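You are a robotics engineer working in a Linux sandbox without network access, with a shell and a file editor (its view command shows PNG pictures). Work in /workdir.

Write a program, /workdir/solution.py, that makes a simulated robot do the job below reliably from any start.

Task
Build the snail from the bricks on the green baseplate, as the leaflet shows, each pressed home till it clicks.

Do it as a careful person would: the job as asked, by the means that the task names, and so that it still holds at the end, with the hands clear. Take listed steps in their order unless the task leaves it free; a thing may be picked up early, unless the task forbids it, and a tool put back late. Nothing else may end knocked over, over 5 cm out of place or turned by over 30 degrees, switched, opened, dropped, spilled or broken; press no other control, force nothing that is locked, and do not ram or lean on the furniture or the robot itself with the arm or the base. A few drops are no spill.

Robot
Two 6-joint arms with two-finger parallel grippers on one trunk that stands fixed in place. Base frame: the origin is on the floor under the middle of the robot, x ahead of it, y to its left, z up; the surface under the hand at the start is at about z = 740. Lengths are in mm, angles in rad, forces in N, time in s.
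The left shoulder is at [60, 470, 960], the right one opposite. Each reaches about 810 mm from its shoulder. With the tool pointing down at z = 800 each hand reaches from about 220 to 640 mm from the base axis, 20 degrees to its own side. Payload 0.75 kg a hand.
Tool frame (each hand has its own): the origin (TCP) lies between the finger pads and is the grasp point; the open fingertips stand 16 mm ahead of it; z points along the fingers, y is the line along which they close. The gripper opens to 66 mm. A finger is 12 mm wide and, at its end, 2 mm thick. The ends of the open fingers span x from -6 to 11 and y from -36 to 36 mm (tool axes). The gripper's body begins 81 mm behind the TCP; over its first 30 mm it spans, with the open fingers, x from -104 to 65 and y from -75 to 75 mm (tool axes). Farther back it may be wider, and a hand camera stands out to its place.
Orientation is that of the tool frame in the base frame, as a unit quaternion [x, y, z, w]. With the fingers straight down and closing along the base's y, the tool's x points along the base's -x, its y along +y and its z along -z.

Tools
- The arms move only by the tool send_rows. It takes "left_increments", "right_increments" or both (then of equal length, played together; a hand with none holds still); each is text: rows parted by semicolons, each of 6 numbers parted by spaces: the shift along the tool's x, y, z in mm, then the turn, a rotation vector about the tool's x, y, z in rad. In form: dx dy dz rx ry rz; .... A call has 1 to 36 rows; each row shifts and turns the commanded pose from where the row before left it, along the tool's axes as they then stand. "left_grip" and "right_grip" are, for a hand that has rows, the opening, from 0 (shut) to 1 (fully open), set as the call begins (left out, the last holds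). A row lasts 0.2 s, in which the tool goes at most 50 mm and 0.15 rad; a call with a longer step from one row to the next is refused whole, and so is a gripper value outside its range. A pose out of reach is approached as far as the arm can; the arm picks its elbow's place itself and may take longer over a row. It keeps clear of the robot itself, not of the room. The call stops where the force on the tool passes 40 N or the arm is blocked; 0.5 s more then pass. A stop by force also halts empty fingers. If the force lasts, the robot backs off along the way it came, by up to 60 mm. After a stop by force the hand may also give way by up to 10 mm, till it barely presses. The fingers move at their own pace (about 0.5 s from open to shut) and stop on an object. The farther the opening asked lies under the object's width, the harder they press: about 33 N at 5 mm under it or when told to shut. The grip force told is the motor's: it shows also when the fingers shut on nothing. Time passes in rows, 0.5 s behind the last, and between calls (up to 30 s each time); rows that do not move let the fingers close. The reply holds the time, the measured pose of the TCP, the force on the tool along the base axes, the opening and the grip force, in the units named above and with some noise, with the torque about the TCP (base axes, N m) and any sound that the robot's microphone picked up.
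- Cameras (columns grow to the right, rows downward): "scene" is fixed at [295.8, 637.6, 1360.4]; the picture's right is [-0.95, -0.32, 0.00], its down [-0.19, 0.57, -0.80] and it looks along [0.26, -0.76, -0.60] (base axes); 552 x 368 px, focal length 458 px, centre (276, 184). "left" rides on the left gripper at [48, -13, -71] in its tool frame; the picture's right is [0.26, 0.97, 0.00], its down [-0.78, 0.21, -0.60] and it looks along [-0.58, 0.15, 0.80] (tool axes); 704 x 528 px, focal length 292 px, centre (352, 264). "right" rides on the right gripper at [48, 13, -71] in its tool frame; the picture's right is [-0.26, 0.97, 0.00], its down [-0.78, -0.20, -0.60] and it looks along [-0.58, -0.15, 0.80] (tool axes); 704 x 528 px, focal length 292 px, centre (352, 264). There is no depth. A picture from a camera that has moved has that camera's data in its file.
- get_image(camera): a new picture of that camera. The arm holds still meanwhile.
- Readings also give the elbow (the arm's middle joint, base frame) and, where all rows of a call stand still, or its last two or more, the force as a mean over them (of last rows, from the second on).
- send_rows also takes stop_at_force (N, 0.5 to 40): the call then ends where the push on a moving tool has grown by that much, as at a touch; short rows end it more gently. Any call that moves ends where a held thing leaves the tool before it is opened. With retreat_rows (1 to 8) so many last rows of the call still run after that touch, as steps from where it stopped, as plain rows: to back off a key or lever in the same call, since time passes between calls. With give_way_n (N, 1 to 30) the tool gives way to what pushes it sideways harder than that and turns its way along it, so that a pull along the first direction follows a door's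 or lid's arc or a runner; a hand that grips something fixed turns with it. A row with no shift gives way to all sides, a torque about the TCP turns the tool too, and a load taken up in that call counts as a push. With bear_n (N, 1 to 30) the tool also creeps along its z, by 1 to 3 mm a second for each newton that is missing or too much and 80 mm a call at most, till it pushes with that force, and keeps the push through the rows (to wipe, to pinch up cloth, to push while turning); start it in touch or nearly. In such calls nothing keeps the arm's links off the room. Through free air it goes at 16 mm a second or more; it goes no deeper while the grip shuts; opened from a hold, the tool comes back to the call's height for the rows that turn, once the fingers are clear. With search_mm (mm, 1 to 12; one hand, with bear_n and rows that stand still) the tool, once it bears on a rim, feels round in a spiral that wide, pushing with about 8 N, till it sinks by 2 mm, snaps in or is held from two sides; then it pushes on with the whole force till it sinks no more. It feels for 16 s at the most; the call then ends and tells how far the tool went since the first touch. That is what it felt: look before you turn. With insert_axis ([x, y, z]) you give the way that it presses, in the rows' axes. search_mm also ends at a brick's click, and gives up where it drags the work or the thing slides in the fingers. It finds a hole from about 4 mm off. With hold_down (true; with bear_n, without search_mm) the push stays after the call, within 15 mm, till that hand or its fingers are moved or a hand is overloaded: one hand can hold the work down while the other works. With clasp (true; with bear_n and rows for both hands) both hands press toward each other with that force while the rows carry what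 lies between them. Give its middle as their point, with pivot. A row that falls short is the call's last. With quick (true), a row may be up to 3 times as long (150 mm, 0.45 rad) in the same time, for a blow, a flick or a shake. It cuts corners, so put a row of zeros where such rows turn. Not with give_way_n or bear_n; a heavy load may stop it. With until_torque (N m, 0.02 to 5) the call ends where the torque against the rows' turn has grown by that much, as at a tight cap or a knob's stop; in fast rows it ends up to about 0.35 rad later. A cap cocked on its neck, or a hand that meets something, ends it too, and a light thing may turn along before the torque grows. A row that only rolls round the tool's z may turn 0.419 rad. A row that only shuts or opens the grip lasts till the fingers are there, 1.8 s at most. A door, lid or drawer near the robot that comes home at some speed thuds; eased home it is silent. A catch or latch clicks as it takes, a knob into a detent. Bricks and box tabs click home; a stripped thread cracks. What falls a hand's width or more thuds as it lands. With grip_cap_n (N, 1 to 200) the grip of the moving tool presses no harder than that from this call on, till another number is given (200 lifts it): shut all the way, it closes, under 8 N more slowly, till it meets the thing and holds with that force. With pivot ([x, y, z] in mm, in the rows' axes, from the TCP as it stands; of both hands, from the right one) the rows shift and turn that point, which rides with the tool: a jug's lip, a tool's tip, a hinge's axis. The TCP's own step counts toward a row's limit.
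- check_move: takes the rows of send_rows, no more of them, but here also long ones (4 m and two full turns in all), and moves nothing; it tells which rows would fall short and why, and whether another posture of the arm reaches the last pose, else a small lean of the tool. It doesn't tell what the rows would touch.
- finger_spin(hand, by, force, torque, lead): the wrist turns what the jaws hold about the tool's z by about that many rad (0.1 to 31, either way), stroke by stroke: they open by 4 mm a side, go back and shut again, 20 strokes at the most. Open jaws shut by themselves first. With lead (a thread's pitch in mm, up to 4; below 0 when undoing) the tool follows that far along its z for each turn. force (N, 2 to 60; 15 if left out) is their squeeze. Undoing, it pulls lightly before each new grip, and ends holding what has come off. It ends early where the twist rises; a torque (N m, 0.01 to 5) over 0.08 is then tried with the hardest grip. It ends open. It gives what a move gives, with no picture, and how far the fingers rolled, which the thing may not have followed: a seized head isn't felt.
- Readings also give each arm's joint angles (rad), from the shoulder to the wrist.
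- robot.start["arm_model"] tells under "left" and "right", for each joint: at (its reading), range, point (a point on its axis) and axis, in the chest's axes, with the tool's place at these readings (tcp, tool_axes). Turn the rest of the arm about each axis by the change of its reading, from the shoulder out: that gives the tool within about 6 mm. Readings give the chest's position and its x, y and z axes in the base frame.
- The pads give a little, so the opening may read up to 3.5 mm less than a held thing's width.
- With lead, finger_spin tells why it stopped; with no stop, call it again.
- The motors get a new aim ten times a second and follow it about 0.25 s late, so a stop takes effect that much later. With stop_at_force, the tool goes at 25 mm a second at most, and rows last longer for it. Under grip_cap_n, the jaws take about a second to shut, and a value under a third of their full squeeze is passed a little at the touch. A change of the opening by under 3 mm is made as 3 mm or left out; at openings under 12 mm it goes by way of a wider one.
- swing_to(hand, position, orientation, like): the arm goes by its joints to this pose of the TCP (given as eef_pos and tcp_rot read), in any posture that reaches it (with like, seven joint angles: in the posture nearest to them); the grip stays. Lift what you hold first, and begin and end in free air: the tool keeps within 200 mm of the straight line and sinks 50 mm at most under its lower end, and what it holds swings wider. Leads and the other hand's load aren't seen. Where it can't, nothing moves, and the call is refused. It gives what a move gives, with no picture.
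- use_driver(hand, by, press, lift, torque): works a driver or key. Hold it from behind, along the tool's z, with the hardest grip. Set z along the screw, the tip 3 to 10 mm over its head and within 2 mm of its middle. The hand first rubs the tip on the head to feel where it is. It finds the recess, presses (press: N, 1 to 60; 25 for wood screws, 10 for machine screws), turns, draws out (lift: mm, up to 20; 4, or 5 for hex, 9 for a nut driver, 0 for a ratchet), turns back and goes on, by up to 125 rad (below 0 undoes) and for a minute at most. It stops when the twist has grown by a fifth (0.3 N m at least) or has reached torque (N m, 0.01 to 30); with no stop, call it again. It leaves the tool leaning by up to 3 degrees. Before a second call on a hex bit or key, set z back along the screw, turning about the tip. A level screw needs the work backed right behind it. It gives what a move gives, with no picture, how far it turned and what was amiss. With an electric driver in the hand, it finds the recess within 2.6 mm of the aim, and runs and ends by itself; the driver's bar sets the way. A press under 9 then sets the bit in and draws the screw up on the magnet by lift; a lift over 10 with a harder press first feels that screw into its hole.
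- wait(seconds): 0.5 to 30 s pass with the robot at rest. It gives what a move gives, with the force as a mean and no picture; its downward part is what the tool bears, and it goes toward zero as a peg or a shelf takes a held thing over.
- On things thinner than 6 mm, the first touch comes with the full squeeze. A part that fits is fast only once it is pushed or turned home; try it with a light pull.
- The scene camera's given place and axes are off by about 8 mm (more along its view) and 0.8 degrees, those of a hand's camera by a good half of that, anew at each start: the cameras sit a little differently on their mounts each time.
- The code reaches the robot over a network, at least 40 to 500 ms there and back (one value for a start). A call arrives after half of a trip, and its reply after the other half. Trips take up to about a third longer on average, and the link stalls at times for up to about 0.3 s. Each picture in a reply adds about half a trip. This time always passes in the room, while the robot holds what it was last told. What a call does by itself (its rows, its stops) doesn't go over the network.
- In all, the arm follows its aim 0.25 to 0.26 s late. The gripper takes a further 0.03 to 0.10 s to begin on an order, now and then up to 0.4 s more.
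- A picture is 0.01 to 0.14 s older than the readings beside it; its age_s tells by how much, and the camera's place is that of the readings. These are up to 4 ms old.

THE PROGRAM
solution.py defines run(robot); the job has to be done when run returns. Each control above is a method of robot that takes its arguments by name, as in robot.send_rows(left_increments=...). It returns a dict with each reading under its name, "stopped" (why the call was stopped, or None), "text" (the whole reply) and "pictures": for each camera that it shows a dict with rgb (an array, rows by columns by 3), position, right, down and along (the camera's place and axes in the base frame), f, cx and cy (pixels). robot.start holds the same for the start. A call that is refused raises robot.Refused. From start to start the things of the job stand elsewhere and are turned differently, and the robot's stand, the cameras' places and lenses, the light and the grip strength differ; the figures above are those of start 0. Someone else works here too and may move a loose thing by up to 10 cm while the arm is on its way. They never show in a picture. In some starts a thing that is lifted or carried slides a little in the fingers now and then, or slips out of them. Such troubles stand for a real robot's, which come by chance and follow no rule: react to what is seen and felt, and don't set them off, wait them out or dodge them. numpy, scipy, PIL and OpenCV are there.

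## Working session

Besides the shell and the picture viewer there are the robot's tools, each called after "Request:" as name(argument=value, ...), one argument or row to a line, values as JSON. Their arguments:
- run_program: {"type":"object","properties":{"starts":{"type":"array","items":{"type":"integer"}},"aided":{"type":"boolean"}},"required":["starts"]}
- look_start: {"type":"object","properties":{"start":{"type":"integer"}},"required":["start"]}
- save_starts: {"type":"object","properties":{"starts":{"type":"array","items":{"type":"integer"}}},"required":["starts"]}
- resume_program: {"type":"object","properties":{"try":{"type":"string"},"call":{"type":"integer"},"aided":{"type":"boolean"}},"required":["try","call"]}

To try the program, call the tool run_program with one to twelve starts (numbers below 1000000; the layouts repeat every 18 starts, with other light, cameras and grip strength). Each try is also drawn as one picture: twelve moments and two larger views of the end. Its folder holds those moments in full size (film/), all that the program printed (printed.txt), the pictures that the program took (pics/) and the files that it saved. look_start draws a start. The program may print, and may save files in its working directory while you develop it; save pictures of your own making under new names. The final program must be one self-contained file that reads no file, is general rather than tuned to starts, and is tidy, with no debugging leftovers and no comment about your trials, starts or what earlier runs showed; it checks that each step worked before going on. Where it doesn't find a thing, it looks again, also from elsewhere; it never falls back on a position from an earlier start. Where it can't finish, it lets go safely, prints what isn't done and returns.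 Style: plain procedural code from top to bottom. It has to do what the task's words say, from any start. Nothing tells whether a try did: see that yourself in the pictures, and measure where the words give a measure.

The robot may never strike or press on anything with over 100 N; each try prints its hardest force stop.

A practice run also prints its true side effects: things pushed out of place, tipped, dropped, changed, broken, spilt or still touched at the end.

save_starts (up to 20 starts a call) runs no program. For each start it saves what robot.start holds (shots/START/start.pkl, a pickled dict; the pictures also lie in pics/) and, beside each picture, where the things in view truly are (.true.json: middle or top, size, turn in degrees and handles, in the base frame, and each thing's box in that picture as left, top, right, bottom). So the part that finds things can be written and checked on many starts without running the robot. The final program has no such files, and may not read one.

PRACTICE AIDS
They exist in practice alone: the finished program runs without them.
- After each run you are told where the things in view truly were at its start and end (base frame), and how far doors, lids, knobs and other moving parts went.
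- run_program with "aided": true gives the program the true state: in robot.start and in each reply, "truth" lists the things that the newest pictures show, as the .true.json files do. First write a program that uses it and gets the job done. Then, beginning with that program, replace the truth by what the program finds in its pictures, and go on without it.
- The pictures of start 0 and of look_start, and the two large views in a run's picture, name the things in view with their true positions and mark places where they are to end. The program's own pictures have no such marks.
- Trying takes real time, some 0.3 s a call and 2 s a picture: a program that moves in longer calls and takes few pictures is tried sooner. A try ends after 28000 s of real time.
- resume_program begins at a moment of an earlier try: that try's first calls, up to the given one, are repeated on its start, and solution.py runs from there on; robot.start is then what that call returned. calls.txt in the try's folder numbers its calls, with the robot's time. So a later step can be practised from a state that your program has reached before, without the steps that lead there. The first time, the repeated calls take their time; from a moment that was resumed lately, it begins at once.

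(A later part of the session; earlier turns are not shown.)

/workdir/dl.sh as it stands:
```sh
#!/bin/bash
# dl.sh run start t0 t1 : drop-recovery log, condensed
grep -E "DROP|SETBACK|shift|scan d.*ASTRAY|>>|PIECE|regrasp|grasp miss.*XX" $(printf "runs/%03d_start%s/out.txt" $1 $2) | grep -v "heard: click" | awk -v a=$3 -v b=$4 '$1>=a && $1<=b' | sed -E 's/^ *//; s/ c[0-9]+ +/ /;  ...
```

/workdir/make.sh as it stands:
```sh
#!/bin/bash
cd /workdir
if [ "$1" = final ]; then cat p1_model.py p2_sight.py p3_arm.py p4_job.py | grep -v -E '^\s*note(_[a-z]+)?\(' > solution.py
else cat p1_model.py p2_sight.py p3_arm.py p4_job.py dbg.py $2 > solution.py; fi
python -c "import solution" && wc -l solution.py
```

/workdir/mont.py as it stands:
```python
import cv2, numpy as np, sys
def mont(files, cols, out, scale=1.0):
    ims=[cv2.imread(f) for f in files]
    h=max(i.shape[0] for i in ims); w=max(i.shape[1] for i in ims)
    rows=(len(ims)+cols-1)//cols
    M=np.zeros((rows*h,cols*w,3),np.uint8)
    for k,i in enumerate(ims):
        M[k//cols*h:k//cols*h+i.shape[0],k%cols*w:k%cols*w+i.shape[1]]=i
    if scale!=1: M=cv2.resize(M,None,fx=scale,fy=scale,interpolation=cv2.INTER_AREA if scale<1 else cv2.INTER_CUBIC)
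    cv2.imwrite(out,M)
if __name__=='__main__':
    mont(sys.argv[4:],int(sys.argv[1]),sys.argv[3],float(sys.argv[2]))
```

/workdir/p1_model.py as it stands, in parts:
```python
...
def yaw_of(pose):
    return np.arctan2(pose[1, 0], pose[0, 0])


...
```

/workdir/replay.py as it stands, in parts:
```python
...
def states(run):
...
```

Request:
run_program(
  starts=[0,2,5,9,10,13],
  aided=true,
)

```text
start 0: the program ran to its end; ended at 1316 s after 620 calls; force stops 0; side effects: none; picture: runs/033_start0/film.png
truly, at the start (base frame, mm): green base plate middle [528.0, -85.0, 745.0], turned 89.0 degrees; yellow two-by-two sloped brick middle [422.0, -338.0, 752.0], turned -4.0 degrees; yellow two-by-four brick middle [396.0, 85.0, 752.0], turned -80.0 degrees; yellow two-by-four brick middle [510.0, -346.0, 752.0], turned 68.0 degrees; red two-by-three brick middle [485.0, 58.0, 752.0], turned 89.0 degrees; red two-by-three brick middle [432.0, -50.0, 752.0], turned 151.0 degrees; yellow two-by-two brick middle [497.0, 224.0, 752.0], turned 24.0 degrees; red two-by-two brick middle [369.0, -30.0, 752.0], turned 168.0 degrees; white two-by-two brick middle [533.0, -262.0, 752.0], turned 180.0 degrees; blue two-by-two brick middle [494.0, 169.0, 752.0], turned -98.0 degrees; yellow two-by-three brick middle [671.0, -372.0, 752.0], turned 66.0 degrees; red two-by-two sloped brick middle [537.0, 72.0, 752.0], turned -157.0 degrees; blue two-by-two brick middle [679.0, 220.0, 752.0], turned -57.0 degrees; blue two-by-two sloped brick middle [642.0, -100.0, 752.0], turned -23.0 degrees; blue two-by-two building plate middle [602.0, -225.0, 745.0], turned 7.0 degrees; yellow two-by-two building plate middle [389.0, -152.0, 745.0],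 turned -83.0 degrees
truly, at the end (base frame, mm): green base plate middle [457.0, -217.0, 745.0], turned 45.0 degrees; yellow two-by-two sloped brick middle [399.0, -273.0, 758.0], turned -135.0 degrees; yellow two-by-four brick middle [479.0, -195.0, 758.0], turned -135.0 degrees; yellow two-by-four brick middle [434.0, -240.0, 758.0], turned 45.0 degrees; red two-by-three brick middle [451.0, -223.0, 777.0], turned 45.0 degrees; red two-by-three brick middle [417.0, -257.0, 777.0], turned -136.0 degrees; yellow two-by-two brick middle [485.0, -397.0, 756.0], turned 10.0 degrees; red two-by-two brick middle [369.0, -30.0, 752.0], turned 168.0 degrees; white two-by-two brick middle [545.0, -276.0, 752.0], turned 112.0 degrees; blue two-by-two brick middle [494.0, 169.0, 752.0], turned -98.0 degrees; yellow two-by-three brick middle [671.0, -372.0, 752.0], turned 66.0 degrees; red two-by-two sloped brick middle [537.0, 72.0, 752.0], turned -157.0 degrees; blue two-by-two brick middle [679.0, 220.0, 752.0], turned -57.0 degrees; blue two-by-two sloped brick middle [642.0, -100.0, 752.0], turned -23.0 degrees; blue two-by-two building plate middle [602.0, -225.0, 745.0], turned 7.0 degrees; yellow two-by-two building plate middle [389.0, -152.0, 745.0], turned -83.0 degrees
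Not built in: yellow 2x2
Not built in: red 2x2
Not built in: white 2x2
Not built in: blue 2x2
Not built in: yellow 2x3
Not built in: red slope
Not built in: blue 2x2
Not built in: blue slope
Not built in: blue plate
Not built in: yellow plate
Not built in: black round
Not built in: black round

start 2: the program ran to its end; ended at 2271 s after 1133 calls; force stops 0; side effects: none; picture: runs/033_start2/film.png
truly, at the start (base frame, mm): green base plate middle [515.0, -185.0, 745.0], turned 83.0 degrees; yellow two-by-two sloped brick middle [652.0, -256.0, 752.0], turned -5.0 degrees; yellow two-by-four brick middle [452.0, 80.0, 752.0], turned -146.0 degrees; yellow two-by-four brick middle [505.0, -399.0, 752.0], turned 173.0 degrees; red two-by-three brick middle [393.0, 160.0, 752.0], turned 134.0 degrees; red two-by-three brick middle [630.0, -75.0, 752.0], turned -106.0 degrees; yellow two-by-two brick middle [480.0, -45.0, 752.0], turned -117.0 degrees; red two-by-two brick middle [593.0, 132.0, 752.0], turned -103.0 degrees; white two-by-two brick middle [635.0, -337.0, 752.0], turned 104.0 degrees; blue two-by-two brick middle [555.0, -39.0, 752.0], turned -155.0 degrees; yellow two-by-three brick middle [400.0, -26.0, 752.0], turned 84.0 degrees; red two-by-two sloped brick middle [389.0, -127.0, 752.0], turned -13.0 degrees; blue two-by-two brick middle [566.0, 20.0, 752.0], turned 113.0 degrees; blue two-by-two sloped brick middle [563.0, -452.0, 752.0], turned -3.0 degrees; blue two-by-two building plate middle [423.0, -489.0, 745.0], turned 0.0 degrees; yellow two-by-two building plate middle [388.0, -289.0, 745.0], turned -146.0 degrees
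truly, at the end (base frame, mm): green base plate middle [437.0, -229.0, 745.0], turned 55.0 degrees; yellow two-by-two sloped brick middle [391.0, -294.0, 758.0], turned -125.0 degrees; yellow two-by-four brick middle [456.0, -203.0, 758.0], turned -125.0 degrees; yellow two-by-four brick middle [419.0, -255.0, 758.0], turned -125.0 degrees; red two-by-three brick middle [433.0, -236.0, 777.0], turned -125.0 degrees; red two-by-three brick middle [405.0, -275.0, 777.0], turned -125.0 degrees; yellow two-by-two brick middle [465.0, -190.0, 777.0], turned -125.0 degrees; red two-by-two brick middle [401.0, -282.0, 797.0], turned -125.0 degrees; white two-by-two brick middle [419.0, -255.0, 797.0], turned 145.0 degrees; blue two-by-two brick middle [437.0, -229.0, 797.0], turned -125.0 degrees; yellow two-by-three brick middle [212.0, 68.0, 58.0], turned 91.0 degrees; red two-by-two sloped brick middle [389.0, -127.0, 752.0], turned -13.0 degrees; blue two-by-two brick middle [566.0, 20.0, 752.0], turned 113.0 degrees; blue two-by-two sloped brick middle [563.0, -452.0, 752.0], turned -3.0 degrees; blue two-by-two building plate middle [423.0, -489.0, 745.0], turned 0.0 degrees; yellow two-by-two building plate middle [380.0, -345.0, 745.0], turned -159.0 degrees
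Not built in: yellow 2x3
Not built in: red slope
Not built in: blue 2x2
Not built in: blue slope
Not built in: blue plate
Not built in: yellow plate
Not built in: black round
Not built in: black round

start 5: the program ran to its end; ended at 1358 s after 722 calls; force stops 1, the hardest at 40 N; side effects: none; picture: runs/033_start5/film.png
truly, at the start (base frame, mm): green base plate middle [517.0, -57.0, 745.0], turned 33.0 degrees; yellow two-by-two sloped brick middle [478.0, -217.0, 752.0], turned -136.0 degrees; yellow two-by-four brick middle [336.0, 107.0, 752.0], turned 95.0 degrees; yellow two-by-four brick middle [304.0, -180.0, 752.0], turned -86.0 degrees; red two-by-three brick middle [552.0, 213.0, 752.0], turned 87.0 degrees; red two-by-three brick middle [374.0, 28.0, 752.0], turned 100.0 degrees; yellow two-by-two brick middle [532.0, 83.0, 752.0], turned 31.0 degrees; red two-by-two brick middle [277.0, 53.0, 752.0], turned 164.0 degrees; white two-by-two brick middle [384.0, -186.0, 752.0], turned 52.0 degrees; blue two-by-two brick middle [313.0, -40.0, 752.0], turned -141.0 degrees; yellow two-by-three brick middle [403.0, -414.0, 752.0], turned -162.0 degrees; red two-by-two sloped brick middle [482.0, 168.0, 752.0], turned -158.0 degrees; blue two-by-two brick middle [418.0, 100.0, 752.0], turned -88.0 degrees; blue two-by-two sloped brick middle [368.0, -122.0, 752.0], turned -86.0 degrees; blue two-by-two building plate middle [321.0, -308.0, 745.0], turned 85.0 degrees; yellow two-by-two building plate middle [309.0, -102.0, 745.0], turned -59.0 degrees
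truly, at the end (base frame, mm): green base plate middle [486.0, -106.0, 745.0], turned 41.0 degrees; yellow two-by-two sloped brick middle [425.0, -158.0, 758.0], turned -139.0 degrees; yellow two-by-four brick middle [510.0, -85.0, 758.0], turned 41.0 degrees; red two-by-three brick middle [480.0, -111.0, 777.0], turned 41.0 degrees; yellow two-by-two brick middle [522.0, -75.0, 777.0], turned 41.0 degrees; red two-by-two brick middle [435.0, -285.0, 756.0], turned -66.0 degrees; white two-by-two brick middle [373.0, -353.0, 752.0], turned 24.0 degrees; blue two-by-two brick middle [313.0, -40.0, 752.0], turned -141.0 degrees; yellow two-by-three brick middle [403.0, -414.0, 752.0], turned -162.0 degrees; red two-by-two sloped brick middle [482.0, 168.0, 752.0], turned -158.0 degrees; blue two-by-two brick middle [418.0, 100.0, 752.0], turned -88.0 degrees; blue two-by-two sloped brick middle [364.0, -118.0, 752.0], turned -84.0 degrees; blue two-by-two building plate middle [321.0, -308.0, 745.0], turned 85.0 degrees; yellow two-by-two building plate middle [309.0, -102.0, 745.0], turned -59.0 degrees; black round brick middle [349.0, 268.0, 752.0], turned -89.0 degrees; black round brick middle [268.0, 212.0, 752.0], turned 164.0 degrees
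Not built in: red 2x2
Not built in: white 2x2
Not built in: blue 2x2
Not built in: yellow 2x3
Not built in: red slope
Not built in: blue 2x2
Not built in: blue slope
Not built in: blue plate
Not built in: yellow plate
Not built in: black round
Not built in: black round

start 9: the program ran to its end; ended at 1089 s after 413 calls; force stops 0; side effects: none; picture: runs/033_start9/film.png
truly, at the start (base frame, mm): green base plate middle [547.0, -5.0, 745.0], turned 174.0 degrees; yellow two-by-two sloped brick middle [516.0, -487.0, 752.0], turned 162.0 degrees; yellow two-by-four brick middle [357.0, -118.0, 752.0], turned 44.0 degrees; yellow two-by-four brick middle [338.0, -420.0, 752.0], turned 99.0 degrees; red two-by-three brick middle [480.0, -104.0, 752.0], turned -49.0 degrees; red two-by-three brick middle [446.0, -289.0, 752.0], turned 175.0 degrees; yellow two-by-two brick middle [617.0, 98.0, 752.0], turned 167.0 degrees; red two-by-two brick middle [361.0, 81.0, 752.0], turned 54.0 degrees; white two-by-two brick middle [546.0, -191.0, 752.0], turned 83.0 degrees; blue two-by-two brick middle [451.0, 159.0, 752.0], turned -48.0 degrees; yellow two-by-three brick middle [487.0, -216.0, 752.0], turned -13.0 degrees; red two-by-two sloped brick middle [482.0, 94.0, 752.0], turned -81.0 degrees; blue two-by-two brick middle [336.0, -22.0, 752.0], turned 68.0 degrees; blue two-by-two sloped brick middle [615.0, -244.0, 752.0], turned -5.0 degrees; blue two-by-two building plate middle [463.0, -352.0, 745.0], turned 12.0 degrees; yellow two-by-two building plate middle [337.0, -245.0, 745.0], turned 126.0 degrees
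truly, at the end (base frame, mm): green base plate middle [478.0, -245.0, 745.0], turned 174.0 degrees; yellow two-by-two sloped brick middle [399.0, -237.0, 758.0], turned 174.0 degrees; yellow two-by-four brick middle [357.0, -118.0, 752.0], turned 44.0 degrees; yellow two-by-four brick middle [475.0, -504.0, 772.0], turned -5.0 degrees; red two-by-three brick middle [423.0, -409.0, 752.0], turned -81.0 degrees; red two-by-three brick middle [502.0, -419.0, 752.0], turned -173.0 degrees; yellow two-by-two brick middle [617.0, 98.0, 752.0], turned 167.0 degrees; red two-by-two brick middle [361.0, 81.0, 752.0], turned 54.0 degrees; white two-by-two brick middle [396.0, -329.0, 752.0], turned 110.0 degrees; yellow two-by-three brick middle [563.0, -359.0, 752.0], turned -77.0 degrees; red two-by-two sloped brick middle [482.0, 94.0, 752.0], turned -81.0 degrees; blue two-by-two brick middle [336.0, -22.0, 752.0], turned 68.0 degrees; blue two-by-two sloped brick middle [615.0, -244.0, 752.0], turned -5.0 degrees; blue two-by-two building plate middle [463.0, -352.0, 745.0], turned 12.0 degrees; yellow two-by-two building plate middle [337.0, -245.0, 745.0], turned 126.0 degrees; black round brick middle [398.0, 23.0, 752.0], turned 54.0 degrees
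Not built in: yellow 2x4
Not built in: yellow 2x4
Not built in: red 2x3
Not built in: red 2x3
Not built in: yellow 2x2
Not built in: red 2x2
Not built in: white 2x2
Not built in: blue 2x2
Not built in: yellow 2x3
Not built in: red slope
Not built in: blue 2x2
Not built in: blue slope
Not built in: blue plate
Not built in: yellow plate
Not built in: black round
Not built in: black round

start 10: the program ran to its end; ended at 1881 s after 1028 calls; force stops 0; side effects: none; picture: runs/033_start10/film.png
truly, at the start (base frame, mm): green base plate middle [379.0, -121.0, 745.0], turned 12.0 degrees; yellow two-by-two sloped brick middle [327.0, -483.0, 752.0], turned -25.0 degrees; yellow two-by-four brick middle [380.0, 126.0, 752.0], turned -4.0 degrees; yellow two-by-four brick middle [364.0, -328.0, 752.0], turned -134.0 degrees; red two-by-three brick middle [536.0, 96.0, 752.0], turned 6.0 degrees; red two-by-three brick middle [534.0, -97.0, 752.0], turned 162.0 degrees; yellow two-by-two brick middle [515.0, 164.0, 752.0], turned -58.0 degrees; red two-by-two brick middle [400.0, -7.0, 752.0], turned -146.0 degrees; white two-by-two brick middle [422.0, -236.0, 752.0], turned -82.0 degrees; blue two-by-two brick middle [490.0, -234.0, 752.0], turned 152.0 degrees; yellow two-by-three brick middle [315.0, -235.0, 752.0], turned -107.0 degrees; red two-by-two sloped brick middle [269.0, 61.0, 752.0], turned -98.0 degrees; blue two-by-two brick middle [402.0, 187.0, 752.0], turned 67.0 degrees; blue two-by-two sloped brick middle [455.0, -414.0, 752.0], turned 79.0 degrees; yellow two-by-two building plate middle [514.0, -296.0, 745.0], turned 89.0 degrees; black round brick middle [407.0, 74.0, 752.0], turned -4.0 degrees
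truly, at the end (base frame, mm): green base plate middle [367.0, -135.0, 745.0], turned 13.0 degrees; yellow two-by-two sloped brick middle [289.0, -153.0, 758.0], turned -167.0 degrees; yellow two-by-four brick middle [399.0, -128.0, 758.0], turned -167.0 degrees; yellow two-by-four brick middle [336.0, -142.0, 758.0], turned -167.0 degrees; red two-by-three brick middle [360.0, -137.0, 777.0], turned 13.0 degrees; red two-by-three brick middle [313.0, -147.0, 777.0], turned -167.0 degrees; yellow two-by-two brick middle [414.0, -124.0, 777.0], turned -77.0 degrees; red two-by-two brick middle [305.0, -149.0, 797.0], turned -167.0 degrees; white two-by-two brick middle [336.0, -142.0, 797.0], turned -77.0 degrees; blue two-by-two brick middle [367.0, -135.0, 797.0], turned 103.0 degrees; yellow two-by-three brick middle [422.0, -122.0, 797.0], turned -167.0 degrees; red two-by-two sloped brick middle [305.0, -149.0, 816.0], turned -167.0 degrees; blue two-by-two brick middle [336.0, -142.0, 816.0], turned 103.0 degrees; blue two-by-two sloped brick middle [367.0, -135.0, 816.0], turned 13.0 degrees; blue two-by-two building plate middle [474.0, -405.0, 756.0], turned 9.0 degrees; yellow two-by-two building plate middle [514.0, -296.0, 745.0], turned 89.0 degrees
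Not built in: blue plate
Not built in: yellow plate
Not built in: black round
Not built in: black round

start 13: the program ran to its end; ended at 2089 s after 1016 calls; force stops 1, the hardest at 45 N; side effects: snail on the floor; picture: runs/033_start13/film.png
truly, at the start (base frame, mm): green base plate middle [447.0, -61.0, 745.0], turned 83.0 degrees; yellow two-by-two sloped brick middle [619.0, -295.0, 752.0], turned 156.0 degrees; yellow two-by-four brick middle [511.0, 188.0, 752.0], turned 31.0 degrees; yellow two-by-four brick middle [567.0, -170.0, 752.0], turned 66.0 degrees; red two-by-three brick middle [605.0, -77.0, 752.0], turned 152.0 degrees; red two-by-three brick middle [360.0, -236.0, 752.0], turned -15.0 degrees; yellow two-by-two brick middle [434.0, 129.0, 752.0], turned -119.0 degrees; red two-by-two brick middle [564.0, 3.0, 752.0], turned 34.0 degrees; white two-by-two brick middle [554.0, -266.0, 752.0], turned -132.0 degrees; blue two-by-two brick middle [322.0, -106.0, 752.0], turned -117.0 degrees; yellow two-by-three brick middle [434.0, -237.0, 752.0], turned 170.0 degrees; red two-by-two sloped brick middle [348.0, 80.0, 752.0], turned -90.0 degrees; blue two-by-two brick middle [411.0, 214.0, 752.0], turned -7.0 degrees; blue two-by-two sloped brick middle [338.0, -175.0, 752.0], turned -72.0 degrees; blue two-by-two building plate middle [594.0, -354.0, 745.0], turned 83.0 degrees; yellow two-by-two building plate middle [438.0, -343.0, 745.0], turned 35.0 degrees
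truly, at the end (base frame, mm): green base plate middle [409.0, -260.0, 745.0], turned 43.0 degrees; yellow two-by-two sloped brick middle [351.0, -315.0, 758.0], turned -137.0 degrees; yellow two-by-four brick middle [432.0, -238.0, 758.0], turned -137.0 degrees; yellow two-by-four brick middle [386.0, -282.0, 758.0], turned -137.0 degrees; red two-by-three brick middle [368.0, -299.0, 777.0], turned -137.0 degrees; yellow two-by-two brick middle [434.0, 129.0, 752.0], turned -119.0 degrees; red two-by-two brick middle [564.0, 3.0, 752.0], turned 34.0 degrees; white two-by-two brick middle [554.0, -266.0, 752.0], turned -132.0 degrees; blue two-by-two brick middle [322.0, -106.0, 752.0], turned -117.0 degrees; yellow two-by-three brick middle [501.0, -299.0, 752.0], turned -159.0 degrees; red two-by-two sloped brick middle [348.0, 80.0, 752.0], turned -90.0 degrees; blue two-by-two brick middle [411.0, 214.0, 752.0], turned -7.0 degrees; blue two-by-two sloped brick middle [463.0, -108.0, 752.0], turned -139.0 degrees; blue two-by-two building plate middle [594.0, -354.0, 745.0], turned 83.0 degrees; yellow two-by-two building plate middle [425.0, -443.0, 745.0], turned -86.0 degrees; black round brick middle [594.0, 86.0, 752.0], turned -76.0 degrees
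Not built in: red 2x3
Not built in: yellow 2x2
Not built in: red 2x2
Not built in: white 2x2
Not built in: blue 2x2
Not built in: yellow 2x3
Not built in: red slope
Not built in: blue 2x2
Not built in: blue slope
Not built in: blue plate
Not built in: yellow plate
Not built in: black round
Not built in: black round
```

```bash
cd /workdir; for s in 0 5 9 10; do echo "== $s"; t=$(grep DROP runs/033_start$s/out.txt | tail -1 | awk '{print $1}'); grep -c DROP runs/033_start$s/out.txt; W=110 ./dl.sh 33 $s $t 9999 | head -22; done
```

```text
== 0
3
746 DROP yellow 2x2 share 0.00 lean 0.25 [410 -56.9 803]
750 SETBACK dropped on purpose
755 scan d47 k74 yellow 2x2 [392 -102 753] up [-0.0 1.0 0.0] ev 28 ASTRAY
759 scan d48 k75 yellow 2x2 [390 -100 756] up [-0.0 1.0 -0.0] ev 82 ASTRAY
759 shift right yellow 2x2 [392 -102 753] to [406 -101 757] up 0.04 0.04
766 scan d49 k76 yellow 2x2 [390 -101 756] up [0.0 1.0 -0.0] ev 44 ASTRAY
788 scan d50 k77 yellow 2x2 [406 -99.7 756] up [0.0 1.0 0.0] ev 47 ASTRAY
793 shift left yellow 2x2 [406 -99.7 756] to [635 76.4 742] up 0.00 1.00
802 scan d51 k78 yellow 2x2 [410 -83.8 756] up [-0.0 1.0 0.1] ev 28 ASTRAY
813 shift right yellow 2x2 [410 -83.8 756] to [405 -89.8 746] up 0.08 0.95
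820 scan d52 k79 yellow 2x2 [406 -102 756] up [-0.0 1.0 -0.0] ev 72 ASTRAY
828 shift left yellow 2x2 [406 -102 756] to [420 -103 742] up -0.01 1.00
837 scan d53 k80 yellow 2x2 [410 -84.0 756] up [-0.0 1.0 0.1] ev 29 ASTRAY
848 shift right yellow 2x2 [410 -84.0 756] to [405 -89.8 746] up 0.08 0.95
855 scan d54 k81 yellow 2x2 [406 -102 756] up [-0.0 1.0 -0.0] ev 74 ASTRAY
863 shift left yellow 2x2 [406 -102 756] to [420 -103 742] up -0.01 1.00
871 scan d55 k82 yellow 2x2 [410 -83.6 756] up [-0.0 1.0 0.1] ev 28 ASTRAY
883 shift right yellow 2x2 [410 -83.6 756] to [405 -89.7 746] up 0.07 0.94
890 scan d56 k83 yellow 2x2 [406 -102 756] up [-0.0 1.0 -0.0] ev 73 ASTRAY
898 shift left yellow 2x2 [406 -102 756] to [420 -103 742] up -0.01 1.00
906 scan d57 k84 yellow 2x2 [410 -83.7 756] up [-0.0 1.0 0.1] ev 28 ASTRAY
919 shift right yellow 2x2 [410 -83.7 756] to [405 -89.7 746] up 0.06 0.94
== 5
4
998 DROP red 2x2 share 1.00 lean 0.70 [418 -293 851]
1002 SETBACK dropped on purpose
1008 scan d66 k106 red 2x2 [370 -310 765] up [-0.8 0.2 -0.6] ev 89 ASTRAY
1011 shift right red 2x2 [370 -310 765] to [321 -241 767] up -0.63 -0.63
1017 scan d68 k108 red 2x2 [369 -310 768] up [-0.8 0.2 -0.6] ev 62 ASTRAY; red 2x2 [465 -255 769] up [-0.0 -0.
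1042 scan d69 k109 red 2x2 [317 -259 764] up [0.0 0.0 -1.0] ev 91 ASTRAY
1042 shift right red 2x2 [465 -255 769] to [420 -176 741] up 1.00 1.00
1062 >> ['stopped in row 4 (right hand): the force on the tool passed its limit at 40 N
1062 SETBACK the arm was stopped
1074 scan d71 k111 red 2x2 [435 -147 766] up [0.1 -0.0 1.0] ev 66 ASTRAY; red 2x2 [476 -112 768] up [-0.4 0.0 
1086 shift right red 2x2 [317 -259 764] to [440 -279 758] up -1.00 -0.08
1103 scan d73 k114 red 2x2 [317 -257 764] up [-0.0 -0.0 -1.0] ev 91 ASTRAY
1131 scan d74 k115 red 2x2 [424 -287 755] up [-0.0 1.0 0.0] ev 30 ASTRAY
1131 shift right red 2x2 [424 -287 755] to [456 -272 742] up 0.01 1.00
1137 scan d75 k116 red 2x2 [442 -280 754] up [0.0 1.0 0.1] ev 34 ASTRAY
1137 shift right red 2x2 [442 -280 754] to [440 -275 756] up 0.06 0.06
1144 scan d76 k117 red 2x2 [424 -287 756] up [-0.0 1.0 0.0] ev 35 ASTRAY
1144 shift right red 2x2 [424 -287 756] to [456 -272 742] up 0.01 1.00
1150 scan d77 k118 red 2x2 [442 -280 754] up [0.0 1.0 0.1] ev 33 ASTRAY
1150 shift right red 2x2 [442 -280 754] to [440 -275 756] up 0.07 0.07
1157 scan d78 k119 red 2x2 [424 -287 756] up [-0.0 1.0 0.0] ev 35 ASTRAY
1157 shift right red 2x2 [424 -287 756] to [456 -272 742] up 0.01 1.00
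== 9
1
493 DROP yellow 2x4 share 0.50 lean 0.70 [390 -330 809]
497 SETBACK dropped on purpose
504 scan d19 k56 yellow 2x4 [379 -400 766] up [-0.0 0.0 -1.0] ev 171 ASTRAY
509 shift right yellow 2x4 [379 -400 766] to [489 -500 774] up -1.00 -0.09
559 scan d22 k59 yellow 2x4 [471 -499 773] up [1.0 -0.0 0.0] ev 48 ASTRAY
559 shift right yellow 2x4 [471 -499 773] to [503 -488 743] up 0.00 1.00
572 scan d23 k60 yellow 2x4 [490 -501 773] up [1.0 -0.0 0.1] ev 19 ASTRAY
572 shift right yellow 2x4 [490 -501 773] to [560 -519 772] up 0.08 0.08
585 scan d24 k61 yellow 2x4 [471 -499 774] up [1.0 -0.0 -0.0] ev 48 ASTRAY
585 shift right yellow 2x4 [471 -499 774] to [503 -488 743] up -0.00 1.00
595 scan d25 k62 yellow 2x4 [490 -501 773] up [1.0 -0.0 0.1] ev 47 ASTRAY
595 shift right yellow 2x4 [490 -501 773] to [560 -519 772] up 0.08 0.08
610 scan d26 k63 yellow 2x4 [471 -499 774] up [1.0 -0.0 -0.0] ev 48 ASTRAY
610 shift right yellow 2x4 [471 -499 774] to [503 -488 743] up -0.00 1.00
620 scan d27 k64 yellow 2x4 [490 -500 773] up [1.0 -0.0 0.1] ev 46 ASTRAY
620 shift right yellow 2x4 [490 -500 773] to [560 -519 772] up 0.08 0.08
634 scan d28 k65 yellow 2x4 [471 -499 774] up [1.0 -0.0 -0.0] ev 49 ASTRAY
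657 scan d29 k71 yellow 2x4 [471 -499 771] up [1.0 0.0 -0.0] ev 30 ASTRAY
709 shift right yellow 2x4 [471 -499 771] to [479 -500 743] up -0.00 1.00
714 scan d40 k77 yellow 2x4 [490 -501 772] up [1.0 -0.0 0.1] ev 46 ASTRAY
714 shift right yellow 2x4 [490 -501 772] to [572 -519 772] up 0.06 0.06
726 scan d41 k78 yellow 2x4 [471 -499 774] up [1.0 -0.0 -0.0] ev 43 ASTRAY
== 10
4
1538 DROP blue plate share 0.30 lean 0.25 [435 -379 884]
1539 >> ['heard: thud']
1541 SETBACK dropped on purpose
1546 scan d132 k166 blue plate [434 -361 750] up [-0.0 -0.0 -1.0] ev 80 ASTRAY
1550 shift right blue plate [434 -361 750] to [471 -403 757] up -1.00 -0.06
1566 scan d134 k168 blue plate [434 -365 749] up [-0.0 -0.0 -1.0] ev 87 ASTRAY
1592 scan d135 k169 blue plate [449 -407 750] up [-0.0 -0.0 -1.0] ev 90 ASTRAY
1592 shift right blue plate [449 -407 750] to [471 -403 757] up -1.00 -0.07
1605 scan d136 k170 blue plate [449 -410 749] up [-0.0 -0.0 -1.0] ev 87 ASTRAY
1633 scan d137 k171 blue plate [465 -403 755] up [0.0 1.0 -0.0] ev 28 ASTRAY
1633 shift right blue plate [465 -403 755] to [480 -404 747] up -0.02 1.00
1639 scan d138 k172 blue plate [472 -401 755] up [0.0 1.0 0.0] ev 33 ASTRAY
1639 shift right blue plate [472 -401 755] to [468 -407 756] up 0.02 0.02
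1646 scan d139 k173 blue plate [465 -403 755] up [-0.0 1.0 0.0] ev 26 ASTRAY
1646 shift right blue plate [465 -403 755] to [480 -404 747] up 0.02 1.00
1652 scan d140 k174 blue plate [472 -401 755] up [-0.0 1.0 0.0] ev 28 ASTRAY
1652 shift right blue plate [472 -401 755] to [468 -407 756] up 0.02 0.02
1659 scan d141 k175 blue plate [465 -403 756] up [-0.0 1.0 0.0] ev 26 ASTRAY
1659 shift right blue plate [465 -403 756] to [480 -404 747] up 0.02 1.00
1665 scan d142 k176 blue plate [472 -401 755] up [-0.0 1.0 0.0] ev 34 ASTRAY
1665 shift right blue plate [472 -401 755] to [468 -407 756] up 0.02 0.02
1672 scan d143 k177 blue plate [465 -403 755] up [-0.0 1.0 0.0] ev 25 ASTRAY
```

```bash
cd /workdir; ./make.sh dev >/dev/null; python v/t_fall.py 33 0:78 0:79 5:116 5:117 9:61 9:62 10:172 10:173 -v | cut -c1-100 | awk '/^[0-9]/{n=0} n++<3'
```

```text
0 78 1.7s yellow 2x2 [409. -93.] z757 up[-0.   1.   0.1] m0.77 ev28*
     plate [0. 0. 1.] 740.0 [ 390. -161.  741.] 0.84 127.43 1.00 1.00 0.95
     2x2 [0. 0. 1.] 740.0 [368. -39. 742.] 0.80 125.00 1.00 1.00 0.95
0 79 0.6s yellow 2x2 [408. -93.] z756 up[-0.  1. -0.] m0.88 ev72*
     2x2 [0. 0. 1.] 740.0 [368. -38. 740.] 0.84 103.66 0.97 0.79 0.99
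     2x2 [0. 1. 0.] 740.0 [408. -91. 740.] 0.88 96.44 0.94 1.00 0.96
5 116 1.0s red 2x2 [ 433. -284.] z754 up[0.  1.  0.1] m0.76 ev34*
     2x3 [0. 0. 1.] 740.0 [ 399. -415.  740.] 0.85 186.31 1.00 1.00 0.91
     2x2 [0. 0. 1.] 740.0 [ 407. -413.  740.] 0.78 116.31 1.00 1.00 0.65
5 117 0.5s red 2x2 [ 433. -284.] z756 up[-0.  1.  0.] m0.81 ev35*
     2x2 [0. 1. 0.] 740.0 [ 435. -283.  740.] 0.81 45.27 0.95 1.00 0.90
     plate [0. 0. 1.] 740.0 [ 405. -409.  740.] 0.43 11.11 0.88 0.61 0.75
9 61 4.6s yellow 2x4 [ 481. -500.] z774 up[ 1. -0. -0.] m0.84 ev48*
     2x3 [0. 0. 1.] 740.0 [ 505. -415.  743.] 0.87 128.93 1.00 0.66 0.99
     2x2 [0. 0. 1.] 740.0 [ 497. -416.  743.] 0.85 122.62 1.00 0.89 0.94
9 62 8.0s yellow 2x4 [ 481. -500.] z773 up[ 1.  -0.   0.1] m0.81 ev47*
     2x3 [0. 0. 1.] 740.0 [ 428. -405.  743.] 0.88 198.60 1.00 1.00 0.98
     2x2 [0. 0. 1.] 740.0 [ 430. -413.  743.] 0.82 128.69 1.00 1.00 0.68
10 172 0.6s blue plate [ 470. -402.] z755 up[0. 1. 0.] m0.78 ev33*
     plate [0. 1. 0.] 740.0 [ 467. -403.  739.] 0.78 47.30 0.91 1.00 0.99
     round [0. 0. 1.] 740.0 [ 562. -306.  741.] 0.54 5.64 0.88 0.28 0.41
10 173 1.4s blue plate [ 469. -403.] z756 up[-0.  1.  0.] m0.73 ev26*
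     plate [0. 1. 0.] 740.0 [ 471. -403.  740.] 0.73 40.98 0.87 1.00 0.86
     2x4 [0. 0. 1.] 740.0 [ 513. -602.  741.] 0.46 8.58 0.94 0.16 1.00
```

View /workdir/v/a.jpg

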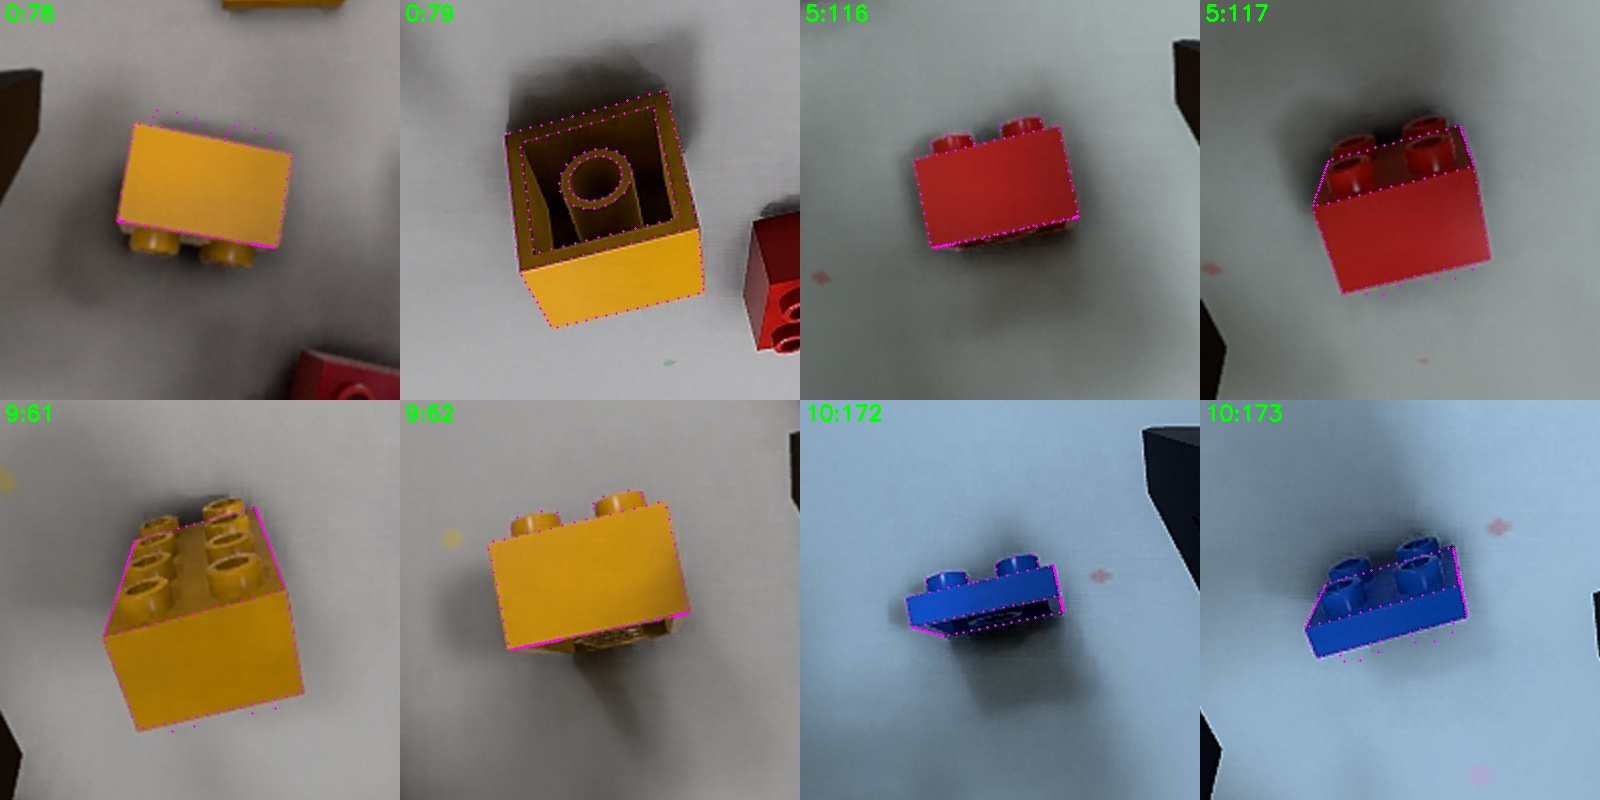

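```bash
cd /workdir; python - <<'EOF'
import replay, numpy as np, solution as S
L,_=replay.states('runs/033_start5')
for k in range(104,113):
    b=L[k]['world']['base']; t=[x for x in (L[k]['truth'] or []) if 'base' in str(x.get('name',''))]
    print(k,L[k]['t'],np.round(b[:3,3]),round(np.degrees(S.yaw_of(b))),L[k]['nbuilt'], str(t)[:110])
EOF
python mont.py 3 .6 v/a.jpg runs/033_start5/d_06[678]_scan.jpg; for s in 2 13; do echo "== $s"; W=110 ./dl.sh 33 $s 0 9999 | grep -v "scan d" | awk '/DROP/{f=1} f' | uniq -f1 | head -44; done
```

```text
104 978.4 [ 470. -252.  741.] 39 5 [{'name': 'green base plate', 'centre': [474.0, -252.0, 745.0], 'size': [192.0, 96.0, 11.0], 'yaw': 39.0, 'til
105 983.6 [ 469. -253.  741.] 39 6 [{'name': 'green base plate', 'centre': [474.0, -252.0, 745.0], 'size': [192.0, 96.0, 11.0], 'yaw': 39.0, 'til
106 1007.6 [ 469. -253.  741.] 39 6 [{'name': 'green base plate', 'centre': [474.0, -252.0, 745.0], 'size': [192.0, 96.0, 11.0], 'yaw': 39.0, 'til
107 1011.2 [ 469. -253.  741.] 39 6 [{'name': 'green base plate', 'centre': [474.0, -252.0, 745.0], 'size': [192.0, 96.0, 11.0], 'yaw': 39.0, 'til
108 1016.7 [ 469. -253.  741.] 39 6 [{'name': 'green base plate', 'centre': [474.0, -252.0, 745.0], 'size': [192.0, 96.0, 11.0], 'yaw': 39.0, 'til
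109 1041.6 [ 469. -253.  741.] 39 6 []
110 1046.7 [ 469. -253.  741.] 39 6 []
111 1074.5 [ 469. -253.  741.] 39 6 []
112 1082.1 [ 469. -253.  741.] 39 6 []
== 2
240 DROP yellow 2x4 share 0.90 lean -0.50 [446 -257 814]
244 SETBACK dropped on purpose
257 shift right yellow 2x4 [457 -253 752] to [540 -284 741] up 1.00 1.00
334 === PIECE 2 yellow 2x4
334 shift right yellow 2x4 [458 84.3 739] to [576 -224 740] up 1.00 1.00
347 regrasp [0.1 2.5 0.5] [0.6 -27.4 -8.5 0.5 -5.5 -1.2]
445 === PIECE 3 red 2x3
445 shift right red 2x3 [634 -68.8 740] to [576 -272 740] up 1.00 1.00
461 DROP red 2x3 share 0.50 lean 0.25 [524 -172 840]
466 SETBACK dropped on purpose
475 shift right red 2x3 [538 -154 748] to [562 -237 747] up 0.97 0.97
547 === PIECE 4 red 2x3
552 shift left red 2x3 [400 166 740] to [384 100 740] up 1.00 1.00
583 shift right red 2x3 [384 100 740] to [564 -224 740] up 1.00 1.00
594 regrasp [1.4 2.8 -0.6] [-1.5 -27.7 -7.7 -1.0 -5.9 2.5]
660 === PIECE 5 yellow 2x2
660 shift right yellow 2x2 [486 -41.4 738] to [468 -68.0 740] up 1.00 1.00
679 DROP yellow 2x2 share 0.50 lean -0.50 [479 -112 839]
682 SETBACK dropped on purpose
695 shift right yellow 2x2 [513 -34.3 756] to [478 -41.5 756] up -0.00 -0.00
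736 shift left yellow 2x2 [478 -38.8 755] to [407 63.6 741] up 0.01 1.00
780 shift right yellow 2x2 [411 62.0 739] to [456 -68.0 740] up 1.00 1.00
867 === PIECE 6 red 2x2
871 shift left red 2x2 [595 136 740] to [456 -68.0 740] up 1.00 1.00
913 regrasp [2.4 2.1 1.8] [-1.4 -23.8 -13.9 1.7 2.5 -3.4]
963 === PIECE 7 white 2x2
963 shift right white 2x2 [639 -332 742] to [612 -332 740] up 1.00 1.00
973 regrasp [2.9 1.8 -0.4] [0.2 -25.9 -9.8 -1.2 -0.2 -0.8]
1000 regrasp [-2.2 -2.5 -1.9] [-1.1 -28.7 -4.7 -0.4 -0.4 0.2]
1045 === PIECE 8 blue 2x2
1045 shift right blue 2x2 [557 -34.6 741] to [480 -80.0 740] up 1.00 1.00
1118 === PIECE 9 yellow 2x3
1135 DROP yellow 2x3 share 0.00 lean 0.70 [348 -91.6 802]
1137 >> ['heard: thud']
1139 SETBACK dropped on purpose
1393 SETBACK no such brick is seen
== 13
318 DROP not reachable
318 DROP yellow slope share 1.00 lean -0.50 [615 -293 798]
322 SETBACK dropped on purpose
391 === PIECE 1 yellow 2x4
405 regrasp [2.5 0.5 2.5] [-2.1 -22.6 -16.0 3.2 6.4 -4.4]
479 === PIECE 2 yellow 2x4
484 shift left yellow 2x4 [508 190 738] to [372 4.0 740] up 1.00 1.00
528 regrasp [1.3 2.4 2.8] [0.1 -24.0 -2.8 0.9 -3.0 1.3]
645 === PIECE 3 red 2x3
664 DROP red 2x3 share 1.00 lean 0.70 [362 -296 826]
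666 >> ['heard: thud']
668 SETBACK dropped on purpose
924 shift right red 2x3 [599 -76.5 738] to [516 -140 740] up 1.00 1.00
1002 === PIECE 4 red 2x3
1197 SETBACK no such brick is seen
```

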